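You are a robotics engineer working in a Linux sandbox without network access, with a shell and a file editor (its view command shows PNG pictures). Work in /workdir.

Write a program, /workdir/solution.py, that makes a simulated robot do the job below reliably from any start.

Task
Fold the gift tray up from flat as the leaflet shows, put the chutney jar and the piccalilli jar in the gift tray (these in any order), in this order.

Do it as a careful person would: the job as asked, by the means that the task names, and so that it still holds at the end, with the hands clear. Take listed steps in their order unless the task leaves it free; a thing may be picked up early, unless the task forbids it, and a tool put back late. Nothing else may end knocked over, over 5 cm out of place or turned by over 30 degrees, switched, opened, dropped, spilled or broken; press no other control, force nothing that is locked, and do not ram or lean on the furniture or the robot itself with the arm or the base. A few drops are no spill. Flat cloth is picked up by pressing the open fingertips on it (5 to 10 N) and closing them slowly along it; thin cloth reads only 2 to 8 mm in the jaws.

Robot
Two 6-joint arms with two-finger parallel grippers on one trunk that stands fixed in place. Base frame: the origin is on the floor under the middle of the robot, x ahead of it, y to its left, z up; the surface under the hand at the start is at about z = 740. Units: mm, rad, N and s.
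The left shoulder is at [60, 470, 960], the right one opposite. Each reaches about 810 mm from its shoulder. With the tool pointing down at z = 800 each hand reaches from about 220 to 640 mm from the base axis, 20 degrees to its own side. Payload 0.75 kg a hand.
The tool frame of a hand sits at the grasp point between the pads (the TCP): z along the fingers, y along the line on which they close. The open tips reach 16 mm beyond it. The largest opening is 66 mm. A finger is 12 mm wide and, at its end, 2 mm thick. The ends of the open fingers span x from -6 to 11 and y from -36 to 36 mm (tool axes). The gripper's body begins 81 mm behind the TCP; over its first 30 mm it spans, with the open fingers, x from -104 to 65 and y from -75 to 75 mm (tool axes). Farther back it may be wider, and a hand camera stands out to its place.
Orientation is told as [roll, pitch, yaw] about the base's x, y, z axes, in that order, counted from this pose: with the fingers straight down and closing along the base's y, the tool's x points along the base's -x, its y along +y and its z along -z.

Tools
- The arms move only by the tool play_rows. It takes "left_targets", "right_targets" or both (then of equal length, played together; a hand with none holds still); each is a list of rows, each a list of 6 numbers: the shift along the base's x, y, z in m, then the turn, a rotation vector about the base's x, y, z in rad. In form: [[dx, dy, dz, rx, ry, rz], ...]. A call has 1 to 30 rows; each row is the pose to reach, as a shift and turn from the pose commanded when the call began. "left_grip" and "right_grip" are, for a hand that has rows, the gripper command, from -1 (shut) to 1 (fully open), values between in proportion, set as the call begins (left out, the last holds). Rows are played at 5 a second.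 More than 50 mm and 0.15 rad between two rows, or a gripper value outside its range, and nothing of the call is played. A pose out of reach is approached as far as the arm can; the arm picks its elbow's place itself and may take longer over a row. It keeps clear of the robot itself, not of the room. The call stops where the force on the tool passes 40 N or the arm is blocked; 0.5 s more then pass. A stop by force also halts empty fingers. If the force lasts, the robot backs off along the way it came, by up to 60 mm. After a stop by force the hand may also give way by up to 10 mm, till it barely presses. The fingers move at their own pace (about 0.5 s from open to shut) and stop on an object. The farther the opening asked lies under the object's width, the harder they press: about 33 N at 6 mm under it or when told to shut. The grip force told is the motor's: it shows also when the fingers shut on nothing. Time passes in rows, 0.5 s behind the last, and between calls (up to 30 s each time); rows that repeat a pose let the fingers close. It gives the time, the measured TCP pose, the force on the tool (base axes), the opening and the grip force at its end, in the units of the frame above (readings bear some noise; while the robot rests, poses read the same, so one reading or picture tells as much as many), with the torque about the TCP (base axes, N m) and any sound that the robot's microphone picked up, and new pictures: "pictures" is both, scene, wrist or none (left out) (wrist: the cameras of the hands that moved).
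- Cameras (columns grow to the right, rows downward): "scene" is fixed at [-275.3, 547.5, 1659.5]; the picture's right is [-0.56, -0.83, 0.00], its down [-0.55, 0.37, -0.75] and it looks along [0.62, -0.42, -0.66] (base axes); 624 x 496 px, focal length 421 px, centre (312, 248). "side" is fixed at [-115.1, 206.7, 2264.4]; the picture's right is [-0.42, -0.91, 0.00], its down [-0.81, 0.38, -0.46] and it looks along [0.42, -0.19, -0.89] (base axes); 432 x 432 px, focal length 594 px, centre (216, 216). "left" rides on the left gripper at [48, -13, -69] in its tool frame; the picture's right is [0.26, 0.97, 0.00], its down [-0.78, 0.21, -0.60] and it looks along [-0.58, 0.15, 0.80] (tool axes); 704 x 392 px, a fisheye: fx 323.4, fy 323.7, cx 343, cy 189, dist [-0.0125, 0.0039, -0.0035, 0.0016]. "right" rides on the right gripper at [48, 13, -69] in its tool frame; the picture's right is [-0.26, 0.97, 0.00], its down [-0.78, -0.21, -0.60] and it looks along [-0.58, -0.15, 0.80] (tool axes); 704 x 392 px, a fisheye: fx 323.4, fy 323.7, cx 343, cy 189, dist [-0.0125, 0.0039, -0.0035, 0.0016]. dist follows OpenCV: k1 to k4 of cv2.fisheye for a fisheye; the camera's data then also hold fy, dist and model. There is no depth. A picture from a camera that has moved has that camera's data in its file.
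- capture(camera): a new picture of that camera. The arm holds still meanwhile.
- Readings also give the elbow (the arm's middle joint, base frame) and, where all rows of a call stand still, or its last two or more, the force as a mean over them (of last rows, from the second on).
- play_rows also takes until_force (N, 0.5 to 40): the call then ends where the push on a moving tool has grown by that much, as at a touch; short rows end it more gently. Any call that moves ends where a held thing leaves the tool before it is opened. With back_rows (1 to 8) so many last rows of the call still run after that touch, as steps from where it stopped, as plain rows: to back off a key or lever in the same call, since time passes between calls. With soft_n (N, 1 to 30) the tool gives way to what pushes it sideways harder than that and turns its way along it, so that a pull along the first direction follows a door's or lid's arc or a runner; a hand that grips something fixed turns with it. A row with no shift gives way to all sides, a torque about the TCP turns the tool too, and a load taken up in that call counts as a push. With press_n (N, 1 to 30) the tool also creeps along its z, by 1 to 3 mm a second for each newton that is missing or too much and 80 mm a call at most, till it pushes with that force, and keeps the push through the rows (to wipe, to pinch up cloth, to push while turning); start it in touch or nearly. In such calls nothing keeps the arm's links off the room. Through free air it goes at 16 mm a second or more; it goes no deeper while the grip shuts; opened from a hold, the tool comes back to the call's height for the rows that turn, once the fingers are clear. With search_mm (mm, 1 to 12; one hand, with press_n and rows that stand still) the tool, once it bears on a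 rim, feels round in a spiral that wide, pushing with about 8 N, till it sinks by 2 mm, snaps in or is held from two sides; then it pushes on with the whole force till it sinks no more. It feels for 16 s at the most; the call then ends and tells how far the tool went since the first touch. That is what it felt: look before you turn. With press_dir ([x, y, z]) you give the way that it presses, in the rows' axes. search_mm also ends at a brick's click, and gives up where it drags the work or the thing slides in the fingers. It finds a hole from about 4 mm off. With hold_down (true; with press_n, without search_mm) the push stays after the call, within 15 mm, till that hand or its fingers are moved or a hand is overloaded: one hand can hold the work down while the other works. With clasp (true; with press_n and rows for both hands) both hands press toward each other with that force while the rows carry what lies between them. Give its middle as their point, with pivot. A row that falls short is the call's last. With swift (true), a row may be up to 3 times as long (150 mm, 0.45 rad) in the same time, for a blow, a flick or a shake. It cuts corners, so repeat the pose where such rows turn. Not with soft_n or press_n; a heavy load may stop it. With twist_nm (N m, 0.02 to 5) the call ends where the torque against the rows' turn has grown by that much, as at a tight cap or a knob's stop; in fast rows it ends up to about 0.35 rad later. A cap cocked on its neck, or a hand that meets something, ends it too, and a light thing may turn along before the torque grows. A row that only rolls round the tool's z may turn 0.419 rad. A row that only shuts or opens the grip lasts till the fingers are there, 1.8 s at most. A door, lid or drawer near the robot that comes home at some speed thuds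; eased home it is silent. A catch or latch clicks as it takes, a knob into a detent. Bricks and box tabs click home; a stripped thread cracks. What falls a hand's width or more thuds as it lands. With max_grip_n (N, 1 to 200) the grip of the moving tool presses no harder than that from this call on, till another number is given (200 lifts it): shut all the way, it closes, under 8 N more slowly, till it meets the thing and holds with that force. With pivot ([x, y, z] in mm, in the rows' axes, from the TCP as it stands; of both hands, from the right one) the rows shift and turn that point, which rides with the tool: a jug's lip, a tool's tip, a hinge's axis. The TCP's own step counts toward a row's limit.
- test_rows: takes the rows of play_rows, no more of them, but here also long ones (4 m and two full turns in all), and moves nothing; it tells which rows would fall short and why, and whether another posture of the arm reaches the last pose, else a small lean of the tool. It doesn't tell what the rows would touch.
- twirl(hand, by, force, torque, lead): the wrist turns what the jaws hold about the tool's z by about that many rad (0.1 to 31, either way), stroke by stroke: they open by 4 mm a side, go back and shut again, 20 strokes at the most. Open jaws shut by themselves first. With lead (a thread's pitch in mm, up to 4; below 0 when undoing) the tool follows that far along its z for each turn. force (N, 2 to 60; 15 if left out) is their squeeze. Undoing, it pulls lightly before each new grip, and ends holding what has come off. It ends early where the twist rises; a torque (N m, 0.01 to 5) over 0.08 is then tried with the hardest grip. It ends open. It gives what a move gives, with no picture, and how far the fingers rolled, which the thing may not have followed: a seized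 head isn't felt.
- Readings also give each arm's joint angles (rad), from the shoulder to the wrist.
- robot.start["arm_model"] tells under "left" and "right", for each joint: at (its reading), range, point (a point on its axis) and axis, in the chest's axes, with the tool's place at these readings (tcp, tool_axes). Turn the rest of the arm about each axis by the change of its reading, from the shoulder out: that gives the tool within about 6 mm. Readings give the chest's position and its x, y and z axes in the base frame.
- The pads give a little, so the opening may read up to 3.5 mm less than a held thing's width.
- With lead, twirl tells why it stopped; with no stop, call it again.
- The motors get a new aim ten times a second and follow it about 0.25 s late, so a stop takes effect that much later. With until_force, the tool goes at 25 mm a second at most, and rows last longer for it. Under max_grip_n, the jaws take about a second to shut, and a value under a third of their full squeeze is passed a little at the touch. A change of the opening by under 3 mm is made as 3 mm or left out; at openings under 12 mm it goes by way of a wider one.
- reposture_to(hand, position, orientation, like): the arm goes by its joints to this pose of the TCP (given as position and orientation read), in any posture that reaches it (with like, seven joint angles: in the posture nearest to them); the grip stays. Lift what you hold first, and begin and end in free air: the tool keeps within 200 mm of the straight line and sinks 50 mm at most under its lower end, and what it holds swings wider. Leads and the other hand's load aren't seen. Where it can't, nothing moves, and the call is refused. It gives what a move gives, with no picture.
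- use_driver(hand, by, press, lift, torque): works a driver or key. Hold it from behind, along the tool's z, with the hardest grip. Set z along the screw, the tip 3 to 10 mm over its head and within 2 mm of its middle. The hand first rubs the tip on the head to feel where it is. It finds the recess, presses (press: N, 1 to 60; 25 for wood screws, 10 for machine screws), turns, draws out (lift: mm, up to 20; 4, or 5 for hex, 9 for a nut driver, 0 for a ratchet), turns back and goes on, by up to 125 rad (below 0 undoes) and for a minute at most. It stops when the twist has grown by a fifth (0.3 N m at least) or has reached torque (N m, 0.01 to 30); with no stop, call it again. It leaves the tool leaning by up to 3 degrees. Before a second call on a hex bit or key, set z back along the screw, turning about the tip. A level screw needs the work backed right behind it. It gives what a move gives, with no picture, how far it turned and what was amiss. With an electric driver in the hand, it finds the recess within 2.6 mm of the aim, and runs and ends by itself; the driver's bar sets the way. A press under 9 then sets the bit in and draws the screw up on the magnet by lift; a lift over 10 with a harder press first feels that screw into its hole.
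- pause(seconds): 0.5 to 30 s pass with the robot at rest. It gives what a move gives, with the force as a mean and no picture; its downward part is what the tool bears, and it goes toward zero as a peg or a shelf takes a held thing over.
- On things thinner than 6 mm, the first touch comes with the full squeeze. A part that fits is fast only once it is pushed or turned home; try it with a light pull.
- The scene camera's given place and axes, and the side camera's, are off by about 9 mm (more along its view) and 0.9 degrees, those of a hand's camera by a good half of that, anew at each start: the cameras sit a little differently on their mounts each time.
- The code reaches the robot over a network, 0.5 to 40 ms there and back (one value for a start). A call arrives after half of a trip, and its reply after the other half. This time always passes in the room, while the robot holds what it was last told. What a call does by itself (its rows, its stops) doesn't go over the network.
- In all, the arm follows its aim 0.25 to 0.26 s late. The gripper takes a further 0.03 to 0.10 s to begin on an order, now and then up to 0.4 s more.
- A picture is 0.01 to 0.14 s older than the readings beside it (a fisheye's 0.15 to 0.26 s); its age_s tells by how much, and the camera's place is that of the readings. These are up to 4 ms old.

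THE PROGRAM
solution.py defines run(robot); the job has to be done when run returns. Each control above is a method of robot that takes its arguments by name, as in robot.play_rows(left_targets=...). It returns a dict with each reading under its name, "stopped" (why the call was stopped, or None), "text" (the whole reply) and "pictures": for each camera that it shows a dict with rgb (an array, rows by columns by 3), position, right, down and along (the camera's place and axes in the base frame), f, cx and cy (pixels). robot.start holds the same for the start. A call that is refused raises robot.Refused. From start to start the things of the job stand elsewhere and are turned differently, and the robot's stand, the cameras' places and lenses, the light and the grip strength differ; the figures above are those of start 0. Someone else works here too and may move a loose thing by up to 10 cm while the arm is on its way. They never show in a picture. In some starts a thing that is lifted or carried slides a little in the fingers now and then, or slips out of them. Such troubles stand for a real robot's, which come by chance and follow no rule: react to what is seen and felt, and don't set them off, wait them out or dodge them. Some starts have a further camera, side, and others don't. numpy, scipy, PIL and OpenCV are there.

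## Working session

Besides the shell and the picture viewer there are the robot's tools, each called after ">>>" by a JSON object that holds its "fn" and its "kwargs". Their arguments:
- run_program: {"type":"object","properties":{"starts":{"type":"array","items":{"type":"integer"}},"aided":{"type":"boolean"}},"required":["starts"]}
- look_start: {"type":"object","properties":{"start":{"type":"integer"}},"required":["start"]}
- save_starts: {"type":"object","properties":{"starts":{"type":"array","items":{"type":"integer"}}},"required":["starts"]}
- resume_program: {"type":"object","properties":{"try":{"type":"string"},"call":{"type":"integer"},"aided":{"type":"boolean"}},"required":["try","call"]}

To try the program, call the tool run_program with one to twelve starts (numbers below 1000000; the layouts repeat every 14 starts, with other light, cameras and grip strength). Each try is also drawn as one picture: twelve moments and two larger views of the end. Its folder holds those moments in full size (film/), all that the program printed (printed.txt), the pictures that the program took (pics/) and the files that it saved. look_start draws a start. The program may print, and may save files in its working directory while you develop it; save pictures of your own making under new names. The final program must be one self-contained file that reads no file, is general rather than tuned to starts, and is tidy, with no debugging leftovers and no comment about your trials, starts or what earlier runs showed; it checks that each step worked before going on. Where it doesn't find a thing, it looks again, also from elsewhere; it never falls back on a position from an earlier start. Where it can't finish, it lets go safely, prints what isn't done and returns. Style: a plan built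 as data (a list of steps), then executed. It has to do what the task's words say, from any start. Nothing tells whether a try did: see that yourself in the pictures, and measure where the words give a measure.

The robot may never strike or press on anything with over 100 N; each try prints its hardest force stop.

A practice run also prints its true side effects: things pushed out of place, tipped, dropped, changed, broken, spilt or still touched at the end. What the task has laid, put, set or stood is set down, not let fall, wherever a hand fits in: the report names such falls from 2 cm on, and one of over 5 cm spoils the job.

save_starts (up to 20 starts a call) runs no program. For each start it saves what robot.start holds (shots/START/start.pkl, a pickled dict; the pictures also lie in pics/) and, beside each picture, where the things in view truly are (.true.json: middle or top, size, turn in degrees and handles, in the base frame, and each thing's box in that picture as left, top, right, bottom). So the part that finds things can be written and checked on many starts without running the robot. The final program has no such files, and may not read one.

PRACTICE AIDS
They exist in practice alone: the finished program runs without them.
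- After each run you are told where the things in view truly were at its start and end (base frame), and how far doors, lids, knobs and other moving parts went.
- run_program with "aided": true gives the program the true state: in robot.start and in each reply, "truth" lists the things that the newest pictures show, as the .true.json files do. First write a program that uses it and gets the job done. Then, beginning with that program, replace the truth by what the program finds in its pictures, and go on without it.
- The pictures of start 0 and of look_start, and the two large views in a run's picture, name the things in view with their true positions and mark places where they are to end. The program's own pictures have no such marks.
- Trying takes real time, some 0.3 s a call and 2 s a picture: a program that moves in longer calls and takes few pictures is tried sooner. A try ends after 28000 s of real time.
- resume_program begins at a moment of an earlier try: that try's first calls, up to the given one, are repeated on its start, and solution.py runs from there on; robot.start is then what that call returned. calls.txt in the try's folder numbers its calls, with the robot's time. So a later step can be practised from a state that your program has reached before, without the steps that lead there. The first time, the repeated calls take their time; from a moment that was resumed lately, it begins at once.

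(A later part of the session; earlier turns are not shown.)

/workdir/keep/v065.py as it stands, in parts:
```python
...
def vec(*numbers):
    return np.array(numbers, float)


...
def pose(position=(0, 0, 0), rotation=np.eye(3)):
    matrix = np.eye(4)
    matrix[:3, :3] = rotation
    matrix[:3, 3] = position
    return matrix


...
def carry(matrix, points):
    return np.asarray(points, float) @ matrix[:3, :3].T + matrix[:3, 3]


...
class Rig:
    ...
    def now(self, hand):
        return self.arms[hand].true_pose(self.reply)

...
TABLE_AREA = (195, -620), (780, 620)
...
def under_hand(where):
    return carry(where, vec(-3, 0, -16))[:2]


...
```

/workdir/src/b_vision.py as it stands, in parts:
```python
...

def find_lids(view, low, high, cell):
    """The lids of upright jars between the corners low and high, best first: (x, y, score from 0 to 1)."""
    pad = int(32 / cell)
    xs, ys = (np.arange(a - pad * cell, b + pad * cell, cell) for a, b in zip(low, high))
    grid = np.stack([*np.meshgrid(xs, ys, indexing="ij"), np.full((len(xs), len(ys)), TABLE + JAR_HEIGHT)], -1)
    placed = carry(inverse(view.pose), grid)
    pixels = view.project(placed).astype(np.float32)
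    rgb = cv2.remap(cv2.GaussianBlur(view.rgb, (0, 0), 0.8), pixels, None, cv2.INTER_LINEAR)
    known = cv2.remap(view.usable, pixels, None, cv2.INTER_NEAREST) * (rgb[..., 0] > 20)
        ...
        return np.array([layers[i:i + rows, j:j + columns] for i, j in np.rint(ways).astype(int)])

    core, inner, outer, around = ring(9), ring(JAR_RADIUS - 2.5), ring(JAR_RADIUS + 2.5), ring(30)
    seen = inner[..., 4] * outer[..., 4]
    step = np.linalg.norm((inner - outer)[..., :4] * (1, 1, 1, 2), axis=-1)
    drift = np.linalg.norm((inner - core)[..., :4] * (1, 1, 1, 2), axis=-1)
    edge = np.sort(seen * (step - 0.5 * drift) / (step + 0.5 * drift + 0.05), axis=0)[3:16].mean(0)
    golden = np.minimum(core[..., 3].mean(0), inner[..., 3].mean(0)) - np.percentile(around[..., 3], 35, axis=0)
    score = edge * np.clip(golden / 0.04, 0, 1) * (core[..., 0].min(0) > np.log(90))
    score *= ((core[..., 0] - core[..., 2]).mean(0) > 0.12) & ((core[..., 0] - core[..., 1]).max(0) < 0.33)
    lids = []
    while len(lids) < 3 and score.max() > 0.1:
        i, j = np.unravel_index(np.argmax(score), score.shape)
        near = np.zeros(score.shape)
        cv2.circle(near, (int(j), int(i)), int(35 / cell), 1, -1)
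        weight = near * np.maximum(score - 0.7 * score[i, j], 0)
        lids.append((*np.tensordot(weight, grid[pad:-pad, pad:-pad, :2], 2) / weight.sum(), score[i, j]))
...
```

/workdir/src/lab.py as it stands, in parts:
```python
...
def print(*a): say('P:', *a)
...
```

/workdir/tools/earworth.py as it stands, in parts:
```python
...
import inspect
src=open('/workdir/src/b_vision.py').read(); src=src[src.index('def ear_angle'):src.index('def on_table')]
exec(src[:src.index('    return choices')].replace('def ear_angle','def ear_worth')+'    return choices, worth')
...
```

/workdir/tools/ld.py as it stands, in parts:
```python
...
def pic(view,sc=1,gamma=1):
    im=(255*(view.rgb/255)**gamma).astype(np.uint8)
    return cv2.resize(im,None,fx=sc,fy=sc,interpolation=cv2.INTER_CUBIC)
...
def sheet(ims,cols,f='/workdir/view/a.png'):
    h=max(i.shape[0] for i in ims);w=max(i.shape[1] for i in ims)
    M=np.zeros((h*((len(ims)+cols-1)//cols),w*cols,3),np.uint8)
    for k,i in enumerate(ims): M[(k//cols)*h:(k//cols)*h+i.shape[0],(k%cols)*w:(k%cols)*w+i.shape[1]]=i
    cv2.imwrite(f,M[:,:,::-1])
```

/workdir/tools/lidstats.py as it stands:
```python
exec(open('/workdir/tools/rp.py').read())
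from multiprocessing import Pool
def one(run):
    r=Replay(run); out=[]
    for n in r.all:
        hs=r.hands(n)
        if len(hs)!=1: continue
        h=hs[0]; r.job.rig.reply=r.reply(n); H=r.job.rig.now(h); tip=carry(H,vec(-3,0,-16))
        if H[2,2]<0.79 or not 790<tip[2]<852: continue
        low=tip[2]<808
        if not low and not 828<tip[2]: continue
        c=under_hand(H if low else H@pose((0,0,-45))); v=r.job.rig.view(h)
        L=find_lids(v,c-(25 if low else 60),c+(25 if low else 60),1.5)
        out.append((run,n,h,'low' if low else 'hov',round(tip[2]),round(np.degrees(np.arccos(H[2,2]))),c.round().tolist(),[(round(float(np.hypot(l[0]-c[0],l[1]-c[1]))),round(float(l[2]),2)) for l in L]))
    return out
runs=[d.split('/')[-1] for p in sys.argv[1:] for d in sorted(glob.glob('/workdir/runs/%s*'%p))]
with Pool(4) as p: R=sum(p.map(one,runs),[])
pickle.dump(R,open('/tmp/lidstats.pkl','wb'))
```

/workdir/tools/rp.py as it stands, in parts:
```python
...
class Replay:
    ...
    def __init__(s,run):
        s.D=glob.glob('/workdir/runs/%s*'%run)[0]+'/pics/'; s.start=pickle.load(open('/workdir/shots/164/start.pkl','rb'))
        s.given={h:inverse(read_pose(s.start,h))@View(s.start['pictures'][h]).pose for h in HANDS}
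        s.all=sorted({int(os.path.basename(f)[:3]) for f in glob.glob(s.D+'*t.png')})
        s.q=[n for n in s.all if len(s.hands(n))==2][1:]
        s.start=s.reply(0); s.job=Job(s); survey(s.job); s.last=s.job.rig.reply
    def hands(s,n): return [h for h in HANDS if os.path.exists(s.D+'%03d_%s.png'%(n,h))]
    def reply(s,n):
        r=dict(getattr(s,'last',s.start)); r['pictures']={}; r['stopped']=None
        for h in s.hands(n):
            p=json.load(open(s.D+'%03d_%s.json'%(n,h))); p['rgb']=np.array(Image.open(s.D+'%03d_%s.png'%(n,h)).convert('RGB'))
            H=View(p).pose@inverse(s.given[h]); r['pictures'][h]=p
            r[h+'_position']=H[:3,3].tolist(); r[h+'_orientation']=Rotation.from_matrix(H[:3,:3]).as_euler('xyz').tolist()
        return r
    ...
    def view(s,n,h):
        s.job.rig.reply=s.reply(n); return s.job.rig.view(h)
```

```bash
cd /workdir; cat runs/065_start183/printed.txt; ls runs/065_start183 runs/065_start183/pics | head -80; cat tools/ld.py; timeout 500 python3 tools/lidstats.py 065; python3 - <<'E'
import pickle
R=pickle.load(open('/tmp/lidstats.pkl','rb'))
for r in R: print(r)
E
```

```text
find the flat tray
find the jars
clear the left jar out of the way
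  the jar is no longer under the hand
clear the left jar out of the way
  the jar is no longer under the hand
clear the left jar out of the way
  the jar is no longer under the hand
clear the left jar out of the way
  the jar is no longer under the hand
clear the left jar out of the way
clear the right jar out of the way
turn a long wall to the right hand
turn a long wall to the right hand
lift the edge of the long wall on the right
raise the long wall on the right
turn a long wall to the left hand
lift the edge of the long wall on the left
raise the long wall on the left
turn the tray's ends to the hands
lift the edge of the flap on the right
lift the edge of the flap on the right
lift the edge of the flap on the left
lift the edge of the flap on the left
fold in the ears on the right
fold in the ears on the left
square the long walls
lift the end on the right
lift the end on the left
roll over and lock the end on the right
roll over and lock the end on the left
put the left jar in the tray
put the right jar in the tray
The tray is folded and holds both jars.
runs/065_start183:
calls.txt
film
film.png
pics
printed.txt
solution.py

runs/065_start183/pics:
000_left.json
000_left.png
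000_right.json
000_right.png
000_scene.json
000_scene.png
000_side.json
000_side.png
001_left.json
001_left.png
001_right.json
001_right.png
002_left.json
002_left.png
002_right.json
002_right.png
003_left.json
003_left.png
003_right.json
003_right.png
005_left.json
005_left.png
005_right.json
005_right.png
006_left.json
006_left.png
006_right.json
006_right.png
008_left.json
008_left.png
008_right.json
008_right.png
009_left.json
009_left.png
009_right.json
009_right.png
012_left.json
012_left.png
014_left.json
014_left.png
019_left.json
019_left.png
019_right.json
019_right.png
021_left.json
021_left.png
024_left.json
024_left.png
028_left.json
028_left.png
028_right.json
028_right.png
031_left.json
031_left.png
033_left.json
033_left.png
037_left.json
037_left.png
037_right.json
037_right.png
040_left.json
040_left.png
043_left.json
043_left.png
047_left.json
047_left.png
047_right.json
047_right.png
050_left.json
050_left.png
052_left.json
import pickle,glob,sys,json,time
for f in sorted(glob.glob('/workdir/src/[a-k]_*.py')): exec(open(f).read())
np.set_printoptions(precision=1,suppress=True,linewidth=200)
def loadlog(prefix):
    d=glob.glob('/workdir/runs/%s'%prefix); assert len(d)==1,d
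    return pickle.load(open(d[0]+'/log.pkl','rb'))[0]
class FakeRobot:
    Refused=Exception
    def __init__(s,r): s.start=r
def jobat(L,n):
    """the job as it stood after call n (arms' calibration from the next entry)"""
    i=[e['n'] for e in L].index(n); e=L[i]; r=dict(e['r'])
    r['pictures']={c:{**p,'rgb':cv2.imdecode(p['rgb'],1)} for c,p in r['pictures'].items()}
    j=i
    while 'left_position' not in L[j]['r']: j-=1
    r={**L[j]['r'],**r}
    a,b,c=pickle.loads(e['state']); job=Job(FakeRobot(r)); job.__dict__.update(a)
    for h in HANDS: job.rig.arms[h].__dict__.update(b[h])
    return job
def wire(view,im,P,pts,col=(0,255,255),sc=1):
    for a,b in pts:
        q=carry(inverse(view.pose)@P,np.array(a)+(np.array(b,float)-a)*np.linspace(0,1,8)[:,None])
        if (q[:,2]>1).all(): cv2.polylines(im,[np.clip(((view.project(q)+.5)*sc-.5)*8,-1e5,1e5).astype(np.int32)],False,col,1,cv2.LINE_AA,3)
def boxedges(lo,hi):
    c=[(x,y,z) for x in(lo[0],hi[0]) for y in(lo[1],hi[1]) for z in(lo[2],hi[2])]
    return [(a,b) for a in c for b in c if a<b and sum(u!=v for u,v in zip(a,b))==1]
def pic(view,sc=1,gamma=1):
    im=(255*(view.rgb/255)**gamma).astype(np.uint8)
    return cv2.resize(im,None,fx=sc,fy=sc,interpolation=cv2.INTER_CUBIC)
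def drawcard(view,card,angles,fit=None,sc=1,im=None):
    im=pic(view,sc) if im is None else im
    for n,P in panel_poses(angles).items():
        o=np.c_[PANELS[n][3],np.ones(len(PANELS[n][3]))]; wire(view,im,card@P,list(zip(o,np.roll(o,-1,0))),sc=sc)
    if fit is not None and hasattr(fit,'shown'):
        for p in fit.shown[1]: cv2.circle(im,tuple(((p+.5)*sc).astype(int)),2,(0,255,0),-1)
    return im
def sheet(ims,cols,f='/workdir/view/a.png'):
    h=max(i.shape[0] for i in ims);w=max(i.shape[1] for i in ims)
    M=np.zeros((h*((len(ims)+cols-1)//cols),w*cols,3),np.uint8)
    for k,i in enumerate(ims): M[(k//cols)*h:(k//cols)*h+i.shape[0],(k%cols)*w:(k%cols)*w+i.shape[1]]=i
    cv2.imwrite(f,M[:,:,::-1])
('065_start173', 14, 'left', 'hov', 846, 0, [334.0, 265.0], [(3, 0.71), (38, 0.17), (44, 0.17)])
('065_start173', 16, 'left', 'low', 797, 0, [333.0, 269.0], [(3, 0.71)])
('065_start173', 27, 'left', 'hov', 834, 0, [347.0, 434.0], [(5, 0.73), (47, 0.21)])
('065_start173', 31, 'right', 'hov', 840, 0, [464.0, -299.0], [(4, 0.78)])
('065_start173', 33, 'right', 'low', 797, 0, [462.0, -295.0], [(2, 0.78)])
('065_start173', 45, 'right', 'hov', 839, 0, [426.0, -419.0], [(3, 0.76), (57, 0.16)])
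('065_start173', 89, 'right', 'hov', 841, 30, [381.0, -73.0], [])
('065_start173', 136, 'left', 'hov', 838, 30, [366.0, 78.0], [(59, 0.22)])
('065_start173', 293, 'left', 'hov', 849, 1, [352.0, 427.0], [(5, 0.73), (41, 0.26)])
('065_start173', 295, 'left', 'low', 799, 0, [350.0, 431.0], [(1, 0.7)])
('065_start173', 313, 'left', 'hov', 842, 3, [344.0, 434.0], [(5, 0.76), (41, 0.15), (38, 0.11)])
('065_start173', 316, 'left', 'hov', 850, 1, [348.0, 433.0], [(1, 0.73), (42, 0.12)])
('065_start173', 318, 'left', 'low', 798, 0, [347.0, 434.0], [(3, 0.74)])
('065_start173', 335, 'right', 'hov', 843, 0, [430.0, -422.0], [(2, 0.73), (52, 0.19), (49, 0.12)])
('065_start173', 337, 'right', 'low', 798, 0, [427.0, -421.0], [(2, 0.77)])
('065_start173', 354, 'right', 'hov', 841, 0, [376.0, -36.0], [(3, 0.92)])
('065_start175', 13, 'left', 'hov', 840, 0, [509.0, 293.0], [(2, 0.72), (51, 0.13), (40, 0.11)])
('065_start175', 15, 'left', 'low', 797, 0, [510.0, 291.0], [(0, 0.6)])
('065_start175', 27, 'left', 'hov', 835, 0, [505.0, 421.0], [(3, 0.67), (40, 0.21), (47, 0.11)])
('065_start175', 31, 'right', 'hov', 845, 0, [368.0, -302.0], [(1, 0.66), (45, 0.17), (40, 0.13)])
('065_start175', 33, 'right', 'low', 797, 0, [366.0, -304.0], [(2, 0.62)])
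('065_start175', 45, 'right', 'hov', 841, 1, [348.0, -435.0], [(2, 0.65), (49, 0.14), (42, 0.14)])
('065_start175', 83, 'right', 'hov', 839, 30, [359.0, -77.0], [])
('065_start175', 113, 'left', 'hov', 838, 30, [366.0, 77.0], [(56, 0.16)])
('065_start175', 265, 'left', 'hov', 842, 0, [507.0, 421.0], [(1, 0.67), (46, 0.12), (46, 0.11)])
('065_start175', 267, 'left', 'low', 799, 0, [506.0, 422.0], [(2, 0.64)])
('065_start175', 281, 'left', 'hov', 828, 2, [382.0, 43.0], [(7, 0.86)])
('065_start175', 284, 'right', 'hov', 847, 1, [351.0, -433.0], [(2, 0.67), (50, 0.17)])
('065_start175', 286, 'right', 'low', 798, 0, [347.0, -433.0], [(2, 0.61)])
('065_start176', 13, 'right', 'hov', 846, 0, [384.0, -312.0], [(4, 0.7), (44, 0.24)])
('065_start176', 15, 'right', 'low', 799, 0, [381.0, -316.0], [(2, 0.7)])
('065_start176', 27, 'right', 'hov', 836, 0, [429.0, -419.0], [(4, 0.74), (40, 0.32)])
('065_start176', 49, 'right', 'hov', 839, 30, [367.0, -77.0], [(60, 0.13)])
('065_start176', 90, 'left', 'hov', 840, 30, [370.0, 71.0], [])
('065_start176', 250, 'left', 'hov', 843, 0, [513.0, 419.0], [(3, 0.76), (41, 0.18), (43, 0.12)])
('065_start176', 252, 'left', 'low', 797, 0, [511.0, 415.0], [(2, 0.72)])
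('065_start176', 269, 'right', 'hov', 843, 0, [431.0, -421.0], [(4, 0.75), (40, 0.16), (47, 0.12)])
('065_start176', 271, 'right', 'low', 800, 0, [433.0, -418.0], [(0, 0.7)])
('065_start177', 40, 'right', 'hov', 841, 30, [362.0, -81.0], [])
('065_start177', 73, 'left', 'hov', 839, 30, [366.0, 72.0], [(60, 0.12)])
('065_start177', 227, 'left', 'hov', 839, 0, [541.0, 229.0], [(26, 0.74)])
('065_start177', 229, 'left', 'hov', 839, 1, [542.0, 257.0], [(44, 0.79), (13, 0.21)])
('065_start177', 231, 'left', 'hov', 843, 0, [548.0, 301.0], [(2, 0.73)])
('065_start177', 233, 'left', 'low', 801, 0, [547.0, 298.0], [(3, 0.71)])
('065_start177', 247, 'left', 'hov', 838, 1, [367.0, 32.0], [(5, 0.89)])
('065_start177', 251, 'right', 'hov', 847, 0, [328.0, -515.0], [(3, 0.63)])
('065_start177', 253, 'right', 'low', 799, 0, [325.0, -515.0], [(1, 0.69)])
('065_start177', 267, 'right', 'hov', 839, 0, [376.0, -38.0], [(6, 0.88)])
('065_start178', 13, 'left', 'hov', 843, 0, [373.0, 237.0], [(2, 0.67), (39, 0.19)])
('065_start178', 15, 'left', 'low', 797, 0, [373.0, 235.0], [(21, 0.18)])
('065_start178', 22, 'left', 'hov', 844, 0, [374.0, 235.0], [(60, 0.63)])
('065_start178', 24, 'left', 'hov', 843, 0, [422.0, 272.0], [(1, 0.68), (45, 0.21)])
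('065_start178', 27, 'left', 'low', 799, 0, [421.0, 273.0], [(0, 0.54)])
('065_start178', 39, 'left', 'hov', 842, 1, [429.0, 420.0], [(1, 0.71), (43, 0.21)])
('065_start178', 43, 'right', 'hov', 843, 0, [429.0, -313.0], [(5, 0.72), (48, 0.26)])
('065_start178', 45, 'right', 'low', 798, 0, [429.0, -309.0], [(1, 0.72)])
('065_start178', 56, 'right', 'hov', 836, 1, [427.0, -419.0], [(3, 0.7), (48, 0.21)])
('065_start178', 103, 'right', 'hov', 839, 30, [372.0, -76.0], [])
('065_start178', 150, 'left', 'hov', 840, 30, [373.0, 65.0], [])
('065_start178', 301, 'left', 'hov', 844, 0, [429.0, 420.0], [(1, 0.68), (42, 0.11)])
('065_start178', 303, 'left', 'low', 800, 0, [430.0, 420.0], [(0, 0.57)])
('065_start178', 317, 'left', 'hov', 838, 1, [376.0, 35.0], [(5, 0.91)])
('065_start178', 320, 'right', 'hov', 845, 0, [431.0, -418.0], [(3, 0.69), (38, 0.27)])
('065_start178', 322, 'right', 'low', 797, 0, [425.0, -423.0], [(4, 0.76)])
('065_start179', 19, 'left', 'hov', 842, 0, [451.0, 221.0], [(7, 0.75)])
('065_start179', 21, 'left', 'low', 798, 0, [453.0, 215.0], [(2, 0.73)])
('065_start179', 32, 'left', 'hov', 839, 0, [427.0, 420.0], [(4, 0.75)])
('065_start179', 54, 'right', 'hov', 840, 30, [372.0, -73.0], [])
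('065_start179', 87, 'left', 'hov', 840, 30, [363.0, 75.0], [])
('065_start179', 240, 'left', 'hov', 845, 0, [431.0, 418.0], [(0, 0.73)])
('065_start179', 242, 'left', 'low', 801, 0, [429.0, 419.0], [(2, 0.75)])
('065_start179', 256, 'left', 'hov', 829, 2, [373.0, 45.0], [(9, 0.9)])
('065_start179', 259, 'right', 'hov', 847, 12, [237.0, -279.0], [(2, 0.84), (42, 0.29), (41, 0.17)])
('065_start179', 261, 'right', 'low', 800, 12, [236.0, -282.0], [(2, 0.77)])
('065_start179', 275, 'right', 'hov', 828, 12, [369.0, -39.0], [(2, 0.9)])
('065_start180', 13, 'left', 'hov', 843, 0, [448.0, 245.0], [(4, 0.77), (40, 0.11)])
('065_start180', 15, 'left', 'low', 797, 0, [449.0, 248.0], [(2, 0.78)])
('065_start180', 26, 'left', 'hov', 840, 0, [427.0, 420.0], [(3, 0.75), (38, 0.15)])
('065_start180', 30, 'right', 'hov', 844, 0, [389.0, -292.0], [(4, 0.66), (44, 0.13)])
('065_start180', 32, 'right', 'low', 798, 0, [388.0, -288.0], [(3, 0.69)])
('065_start180', 44, 'right', 'hov', 839, 1, [429.0, -421.0], [(4, 0.74), (42, 0.11)])
('065_start180', 80, 'right', 'hov', 841, 30, [376.0, -80.0], [(58, 0.14)])
('065_start180', 112, 'left', 'hov', 840, 30, [368.0, 71.0], [(59, 0.11)])
('065_start180', 271, 'left', 'hov', 845, 0, [428.0, 417.0], [(2, 0.75), (46, 0.12), (46, 0.1)])
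('065_start180', 273, 'left', 'low', 799, 0, [428.0, 419.0], [(2, 0.76)])
('065_start180', 290, 'right', 'hov', 843, 0, [431.0, -421.0], [(2, 0.72), (59, 0.16)])
('065_start180', 292, 'right', 'low', 799, 0, [432.0, -420.0], [(1, 0.71)])
('065_start180', 306, 'right', 'hov', 829, 1, [378.0, -43.0], [(3, 0.89)])
('065_start181', 14, 'left', 'hov', 841, 0, [512.0, 253.0], [(6, 0.7), (36, 0.19), (49, 0.13)])
('065_start181', 16, 'left', 'low', 797, 0, [517.0, 250.0], [(1, 0.76)])
('065_start181', 27, 'left', 'hov', 837, 0, [505.0, 414.0], [(6, 0.7), (43, 0.11)])
('065_start181', 57, 'right', 'hov', 840, 30, [362.0, -79.0], [])
('065_start181', 91, 'left', 'hov', 838, 30, [364.0, 82.0], [])
('065_start181', 244, 'left', 'hov', 843, 0, [507.0, 418.0], [(2, 0.69), (51, 0.2)])
('065_start181', 246, 'left', 'low', 799, 0, [508.0, 418.0], [(2, 0.66)])
('065_start181', 260, 'left', 'hov', 835, 0, [387.0, 37.0], [(5, 0.91)])
('065_start181', 263, 'right', 'hov', 847, 1, [314.0, -283.0], [(2, 0.71), (45, 0.3), (40, 0.14)])
('065_start181', 265, 'right', 'low', 801, 0, [312.0, -284.0], [(2, 0.49)])
('065_start182', 18, 'left', 'low', 794, 36, [685.0, 233.0], [(3, 0.74)])
('065_start182', 30, 'left', 'hov', 834, 36, [510.0, 415.0], [(4, 0.88), (61, 0.16), (55, 0.11)])
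('065_start182', 76, 'right', 'hov', 842, 30, [364.0, -77.0], [])
('065_start182', 107, 'left', 'hov', 840, 30, [362.0, 73.0], [(59, 0.12)])
('065_start182', 258, 'left', 'hov', 842, 0, [507.0, 418.0], [(2, 0.72), (45, 0.11)])
('065_start182', 260, 'left', 'low', 797, 0, [507.0, 418.0], [(1, 0.57)])
('065_start182', 274, 'left', 'hov', 833, 1, [378.0, 30.0], [(2, 0.89)])
('065_start182', 277, 'right', 'hov', 849, 0, [326.0, -404.0], [(3, 0.71)])
('065_start182', 279, 'right', 'low', 800, 0, [323.0, -410.0], [(4, 0.72)])
('065_start183', 12, 'left', 'hov', 845, 1, [354.0, 242.0], [(2, 0.64)])
('065_start183', 14, 'left', 'low', 799, 0, [352.0, 243.0], [(25, 0.21), (28, 0.15)])
('065_start183', 21, 'left', 'hov', 844, 0, [353.0, 241.0], [(1, 0.65), (46, 0.1)])
('065_start183', 24, 'left', 'low', 799, 0, [351.0, 242.0], [(29, 0.17), (24, 0.15)])
('065_start183', 31, 'left', 'hov', 844, 1, [354.0, 241.0], [(2, 0.63), (43, 0.1)])
('065_start183', 33, 'left', 'low', 799, 0, [351.0, 243.0], [(29, 0.17), (23, 0.12)])
('065_start183', 40, 'left', 'hov', 844, 0, [352.0, 243.0], [(2, 0.66)])
('065_start183', 43, 'left', 'low', 799, 0, [350.0, 241.0], [(26, 0.15)])
('065_start183', 50, 'left', 'hov', 845, 0, [353.0, 242.0], [(0, 0.54), (44, 0.12), (37, 0.11)])
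('065_start183', 52, 'left', 'low', 799, 0, [353.0, 242.0], [(0, 0.49)])
('065_start183', 64, 'left', 'hov', 841, 0, [348.0, 427.0], [(1, 0.49), (48, 0.1)])
('065_start183', 68, 'right', 'hov', 844, 0, [444.0, -314.0], [(2, 0.69)])
('065_start183', 70, 'right', 'low', 798, 0, [445.0, -315.0], [(2, 0.8)])
('065_start183', 81, 'right', 'hov', 839, 0, [426.0, -421.0], [(4, 0.71)])
('065_start183', 109, 'right', 'hov', 841, 30, [371.0, -84.0], [(61, 0.11)])
('065_start183', 140, 'left', 'hov', 840, 30, [366.0, 76.0], [])
('065_start183', 304, 'left', 'hov', 850, 1, [350.0, 429.0], [(1, 0.64)])
('065_start183', 306, 'left', 'low', 799, 0, [347.0, 427.0], [(5, 0.53)])
('065_start183', 323, 'right', 'hov', 845, 0, [428.0, -423.0], [(2, 0.68)])
('065_start183', 325, 'right', 'low', 799, 0, [428.0, -421.0], [(2, 0.78)])
('065_start184', 15, 'left', 'hov', 845, 0, [281.0, 239.0], [(2, 0.72), (41, 0.12)])
('065_start184', 17, 'left', 'low', 797, 0, [281.0, 237.0], [(0, 0.6)])
('065_start184', 29, 'left', 'hov', 842, 1, [354.0, 430.0], [(1, 0.7)])
('065_start184', 33, 'right', 'hov', 845, 0, [437.0, -323.0], [(2, 0.73), (43, 0.19), (46, 0.17)])
('065_start184', 35, 'right', 'low', 798, 0, [434.0, -322.0], [(3, 0.71)])
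('065_start184', 46, 'right', 'hov', 836, 0, [428.0, -422.0], [(3, 0.72), (41, 0.29), (42, 0.2)])
('065_start184', 108, 'right', 'hov', 842, 30, [369.0, -61.0], [(60, 0.18)])
('065_start184', 154, 'left', 'hov', 840, 30, [361.0, 70.0], [])
('065_start184', 303, 'left', 'hov', 850, 1, [354.0, 429.0], [(1, 0.69), (38, 0.12)])
('065_start184', 305, 'left', 'low', 798, 0, [351.0, 431.0], [(3, 0.66)])
('065_start184', 322, 'right', 'hov', 842, 0, [429.0, -423.0], [(3, 0.72), (44, 0.17), (42, 0.17)])
('065_start184', 324, 'right', 'low', 798, 0, [431.0, -422.0], [(2, 0.69)])
('065_start184', 337, 'right', 'hov', 829, 1, [373.0, -34.0], [(5, 0.89)])
('065_start185', 14, 'right', 'hov', 841, 0, [428.0, -317.0], [(2, 0.71), (45, 0.18), (40, 0.14)])
('065_start185', 16, 'right', 'low', 799, 0, [429.0, -314.0], [(1, 0.7)])
('065_start185', 28, 'right', 'hov', 839, 0, [427.0, -420.0], [(3, 0.73), (40, 0.22), (42, 0.22)])
('065_start185', 57, 'right', 'hov', 841, 30, [367.0, -78.0], [(60, 0.11)])
('065_start185', 90, 'left', 'hov', 840, 30, [368.0, 70.0], [])
('065_start185', 245, 'left', 'hov', 851, 1, [295.0, 323.0], [(1, 0.6), (44, 0.19), (39, 0.1)])
('065_start185', 247, 'left', 'low', 799, 0, [292.0, 326.0], [(3, 0.71)])
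('065_start185', 261, 'left', 'hov', 837, 1, [380.0, 30.0], [(7, 0.9)])
('065_start185', 264, 'right', 'hov', 843, 0, [425.0, -418.0], [(6, 0.73), (41, 0.23), (44, 0.11)])
('065_start185', 266, 'right', 'low', 799, 0, [432.0, -418.0], [(2, 0.65)])
```

```bash
cd /workdir; cat > /tmp/a.py <<'E'
exec(open('/workdir/tools/rp.py').read())
r=Replay('065_start183')
ims=[]
for n in (12,14,43,52):
    v=r.view(n,'left'); ims.append(pic(v))
sheet(ims,2)
E
python3 /tmp/a.py
```

```text
(no output)
```

View /workdir/view/a.png

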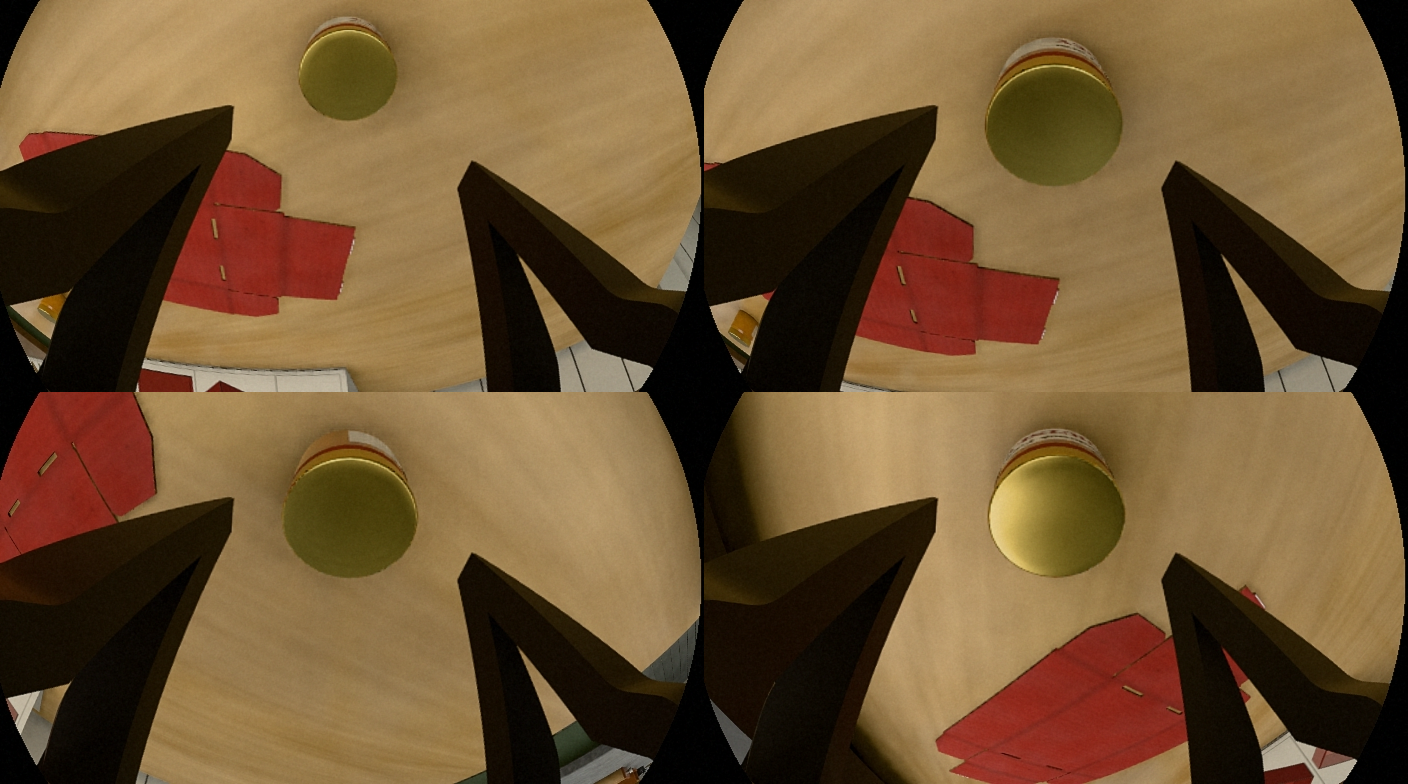

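```bash
cd /workdir; cat > /tmp/a.py <<'E'
exec(open('/workdir/tools/rp.py').read())
r=Replay('065_start183')
for n,(x,y) in ((12,(348,74)),(14,(350,125)),(43,(350,125)),(52,(352,125))):
    v=r.view(n,'left'); p=cv2.GaussianBlur(v.rgb,(0,0),0.8)[y-25:y+25,x-25:x+25].reshape(-1,3)
    wood=(v.pale>0.55)&(v.red>100)
    print(n,p.min(0),np.median(p,0),p.max(0),'wood',np.median(v.rgb[wood],0))
E
python3 /tmp/a.py; ls tools
```

```text
12 [84.4 71.1 14.6] [90.2 77.3 20.5] [102.4  86.6  26.1] wood [162. 131.  83.]
14 [62.4 52.9  5.7] [78.2 67.8 17.7] [97.2 85.  32.5] wood [150. 121.  76.]
43 [68.3 57.1  5.9] [74.1 62.9 11.4] [83.  71.9 19.5] wood [153. 123.  78.]
52 [90.5 74.5 16.7] [118.8 100.4  33.1] [173.9 149.7  70.7] wood [157. 127.  81.]
cal1.py
cal2.py
cal3.py
calls.py
carries.py
closings.py
dry.py
dv.py
eartest.py
earworth.py
fr.py
fr2.py
fr3.py
fr4.py
fr5.py
holder.py
jarset.py
kin.py
ld.py
lidstats.py
mk.sh
mont.py
o.sh
pinches.py
plot.py
raises.py
raw.py
replay.py
rp.py
st.py
sub.py
sum.sh
summ.py
vt.py
vtest.py
```

```bash
cd /workdir
cat tools/jarset.py; nproc; cat > /tmp/gate.py <<'E'
exec(open('/workdir/tools/rp.py').read())
from multiprocessing import Pool
import inspect
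src=open('/workdir/src/b_vision.py').read(); src=src[src.index('def find_lids'):]
def variant(name,share):
    s=src.replace('def find_lids','def '+name).replace('(core[..., 0].min(0) > np.log(90))','(core[..., 0].min(0) > np.log(12+%f*np.median(view.red[wood])))'%share)
    exec(s,globals())
variant('lids35',0.35); variant('lids25',0.25)
def one(run):
    try: r=Replay(run)
    except Exception as e: return [(run,'ERR',repr(e))]
    out=[]
    for n in r.all:
        hs=r.hands(n)
        for h in hs:
            r.job.rig.reply=r.reply(n); H=r.job.rig.now(h); tip=carry(H,vec(-3,0,-16))
            if len(hs)==2:
                if tip[2]<960 or n>25: continue
                kind,lo,hi,cell,c='far',*TABLE_AREA,2.5,vec(0,0)
            else:
                if H[2,2]<0.79 or not 790<tip[2]<852: continue
                low=tip[2]<808
                if not low and not 828<tip[2]: continue
                c=under_hand(H if low else H@pose((0,0,-45))); w=25 if low else 60
                kind,lo,hi,cell='low' if low else 'hov',c-w,c+w,1.5
            v=r.job.rig.view(h); wood=(v.pale>0.55)&(v.red>100)
            L=[[(round(l[0]),round(l[1]),round(float(l[2]),2)) for l in f(v,lo,hi,cell)] for f in (find_lids,lids35,lids25)]
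            out.append((run,n,h,kind,c.round().tolist(),float(np.median(v.red[wood])),L))
    return out
runs=[d.split('/')[-1] for p in sys.argv[1:] for d in sorted(glob.glob('/workdir/runs/%s*'%p))]
with Pool(4) as p: R=sum(p.map(one,runs,1),[])
pickle.dump(R,open('/tmp/gate.pkl','wb'))
E
time timeout 570 python3 /tmp/gate.py 065 061 059 054
```

```text
exec(open('/workdir/tools/ld.py').read())
import os
def jarcases(runs,maxn=400):
    for run in runs:
        L=loadlog(run); J={}
        for e in L:
            for t in e['r'].get('truth') or []:
                if t['name'].endswith(' jar'): J[t['name']]=t['centre']
            hs=[c for c in e['r']['pictures'] if c in HANDS]
            if not hs or e['n']>maxn: continue
            j=jobat(L,e['n'])
            for h in hs:
                if j.rig.opening(h)>45: yield run,e['n'],h,j,dict(J)
2
real	4m46.591s
user	8m7.194s
sys	1m4.584s
```

```bash
cd /workdir; python3 - <<'E'
import pickle,numpy as np
R=pickle.load(open('/tmp/gate.pkl','rb'))
print([r for r in R if r[1]=='ERR']); R=[r for r in R if r[1]!='ERR']
print(len(R),'wood',np.percentile([r[5] for r in R],[0,5,50,95,100]))
for r in R:
    a,b,c=r[6]
    def strong(L): return [l for l in L if l[2]>0.27]
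    def same(A,B): return len(A)==len(B) and all(abs(x[0]-y[0])<3 and abs(x[1]-y[1])<3 and abs(x[2]-y[2])<0.06 for x,y in zip(A,B))
    if not same(strong(a),strong(b)) or not same(strong(a),strong(c)): print(r[:6],strong(a),'|',strong(b),'|',strong(c))
E
```

```text
[]
844 wood [125. 167. 202. 244. 254.]
('065_start173', 0, 'left', 'far', [0.0, 0.0], 198.0) [(333, 266, 0.54), (462, -293, 0.43)] | [(333, 266, 0.54), (462, -293, 0.43)] | [(333, 266, 0.54), (462, -293, 0.43), (202, 540, 0.29)]
('065_start173', 9, 'left', 'far', [0.0, 0.0], 190.0) [(335, 267, 0.67)] | [(335, 267, 0.67)] | [(335, 267, 0.67), (254, 564, 0.31)]
('065_start177', 10, 'left', 'far', [0.0, 0.0], 208.0) [(541, 230, 0.66)] | [(541, 230, 0.66)] | [(541, 230, 0.66), (278, 533, 0.28)]
('065_start178', 22, 'left', 'hov', [374.0, 235.0], 186.0) [(421, 271, 0.63)] | [(421, 271, 0.63)] | [(422, 272, 0.7)]
('065_start179', 12, 'left', 'far', [0.0, 0.0], 214.0) [(454, 214, 0.65)] | [(454, 214, 0.65)] | [(454, 214, 0.65), (656, 598, 0.3)]
('065_start181', 0, 'left', 'far', [0.0, 0.0], 226.0) [(517, 251, 0.64)] | [(517, 251, 0.64)] | [(517, 251, 0.64), (331, 546, 0.28)]
('065_start181', 8, 'left', 'far', [0.0, 0.0], 224.0) [(513, 251, 0.56)] | [(513, 251, 0.56)] | [(513, 251, 0.56), (593, 589, 0.31)]
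('065_start181', 9, 'left', 'far', [0.0, 0.0], 217.0) [(514, 251, 0.43)] | [(514, 251, 0.43)] | [(514, 251, 0.43), (284, 567, 0.42)]
('065_start182', 0, 'left', 'far', [0.0, 0.0], 147.0) [] | [(688, 601, 0.3)] | [(688, 601, 0.3)]
('065_start182', 11, 'left', 'far', [0.0, 0.0], 251.0) [(681, 231, 0.5), (289, 560, 0.35)] | [(681, 231, 0.5)] | [(681, 231, 0.5), (289, 560, 0.35)]
('065_start183', 14, 'left', 'low', [352.0, 243.0], 150.0) [] | [(353, 242, 0.82)] | [(353, 242, 0.82)]
('065_start183', 24, 'left', 'low', [351.0, 242.0], 157.0) [] | [(353, 241, 0.82)] | [(353, 241, 0.82)]
('065_start183', 33, 'left', 'low', [351.0, 243.0], 149.0) [] | [(353, 242, 0.82)] | [(353, 242, 0.82)]
('065_start183', 43, 'left', 'low', [350.0, 241.0], 153.0) [] | [(352, 241, 0.66)] | [(352, 241, 0.66)]
('065_start183', 306, 'left', 'low', [347.0, 427.0], 163.0) [(351, 430, 0.53)] | [(349, 429, 0.78)] | [(349, 429, 0.78)]
('061_start165', 0, 'left', 'far', [0.0, 0.0], 195.0) [(454, 214, 0.67)] | [(454, 214, 0.67)] | [(454, 214, 0.67), (273, 578, 0.29)]
('061_start165', 9, 'left', 'far', [0.0, 0.0], 194.0) [] | [] | [(256, 607, 0.34)]
('061_start165', 12, 'left', 'far', [0.0, 0.0], 193.0) [(454, 214, 0.63)] | [(454, 214, 0.63)] | [(454, 214, 0.63), (662, 601, 0.29)]
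('061_start165', 265, 'right', 'low', [233.0, -279.0], 179.0) [] | [(237, -279, 0.87)] | [(237, -279, 0.87)]
('061_start172', 10, 'left', 'far', [0.0, 0.0], 199.0) [(313, 237, 0.62)] | [(313, 237, 0.62)] | [(313, 237, 0.62), (261, 567, 0.31)]
('059_start151', 10, 'left', 'far', [0.0, 0.0], 209.0) [] | [] | [(265, 610, 0.36)]
('059_start151', 13, 'left', 'far', [0.0, 0.0], 201.0) [(454, 216, 0.66), (243, 32, 0.3)] | [(454, 216, 0.66), (243, 32, 0.3)] | [(454, 216, 0.66), (713, 599, 0.35), (243, 32, 0.3)]
('059_start151', 276, 'right', 'low', [236.0, -279.0], 180.0) [(212, -282, 0.28)] | [(236, -278, 0.8)] | [(237, -278, 0.82)]
('059_start153', 0, 'left', 'far', [0.0, 0.0], 189.0) [(517, 251, 0.73)] | [(517, 251, 0.73)] | [(517, 251, 0.73), (330, 549, 0.28)]
('059_start153', 9, 'left', 'far', [0.0, 0.0], 197.0) [(516, 251, 0.69)] | [(516, 251, 0.69)] | [(516, 251, 0.69), (286, 572, 0.32)]
('059_start154', 0, 'left', 'far', [0.0, 0.0], 147.0) [] | [(572, 607, 0.3), (619, 602, 0.29)] | [(572, 607, 0.3), (619, 602, 0.29)]
('059_start154', 11, 'left', 'far', [0.0, 0.0], 213.0) [(677, 233, 0.53)] | [(677, 233, 0.53)] | [(677, 233, 0.53), (290, 565, 0.32)]
('054_start142', 9, 'left', 'far', [0.0, 0.0], 213.0) [(281, 241, 0.63)] | [(281, 241, 0.63), (266, 610, 0.31)] | [(281, 241, 0.63), (266, 610, 0.31)]
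('054_start146', 10, 'left', 'far', [0.0, 0.0], 181.0) [(456, 261, 0.74)] | [(456, 261, 0.74)] | [(456, 261, 0.74), (598, 572, 0.38)]
('054_start149', 10, 'left', 'far', [0.0, 0.0], 217.0) [(539, 233, 0.59)] | [(539, 233, 0.59)] | [(539, 233, 0.59), (282, 536, 0.3), (255, 521, 0.29)]
```

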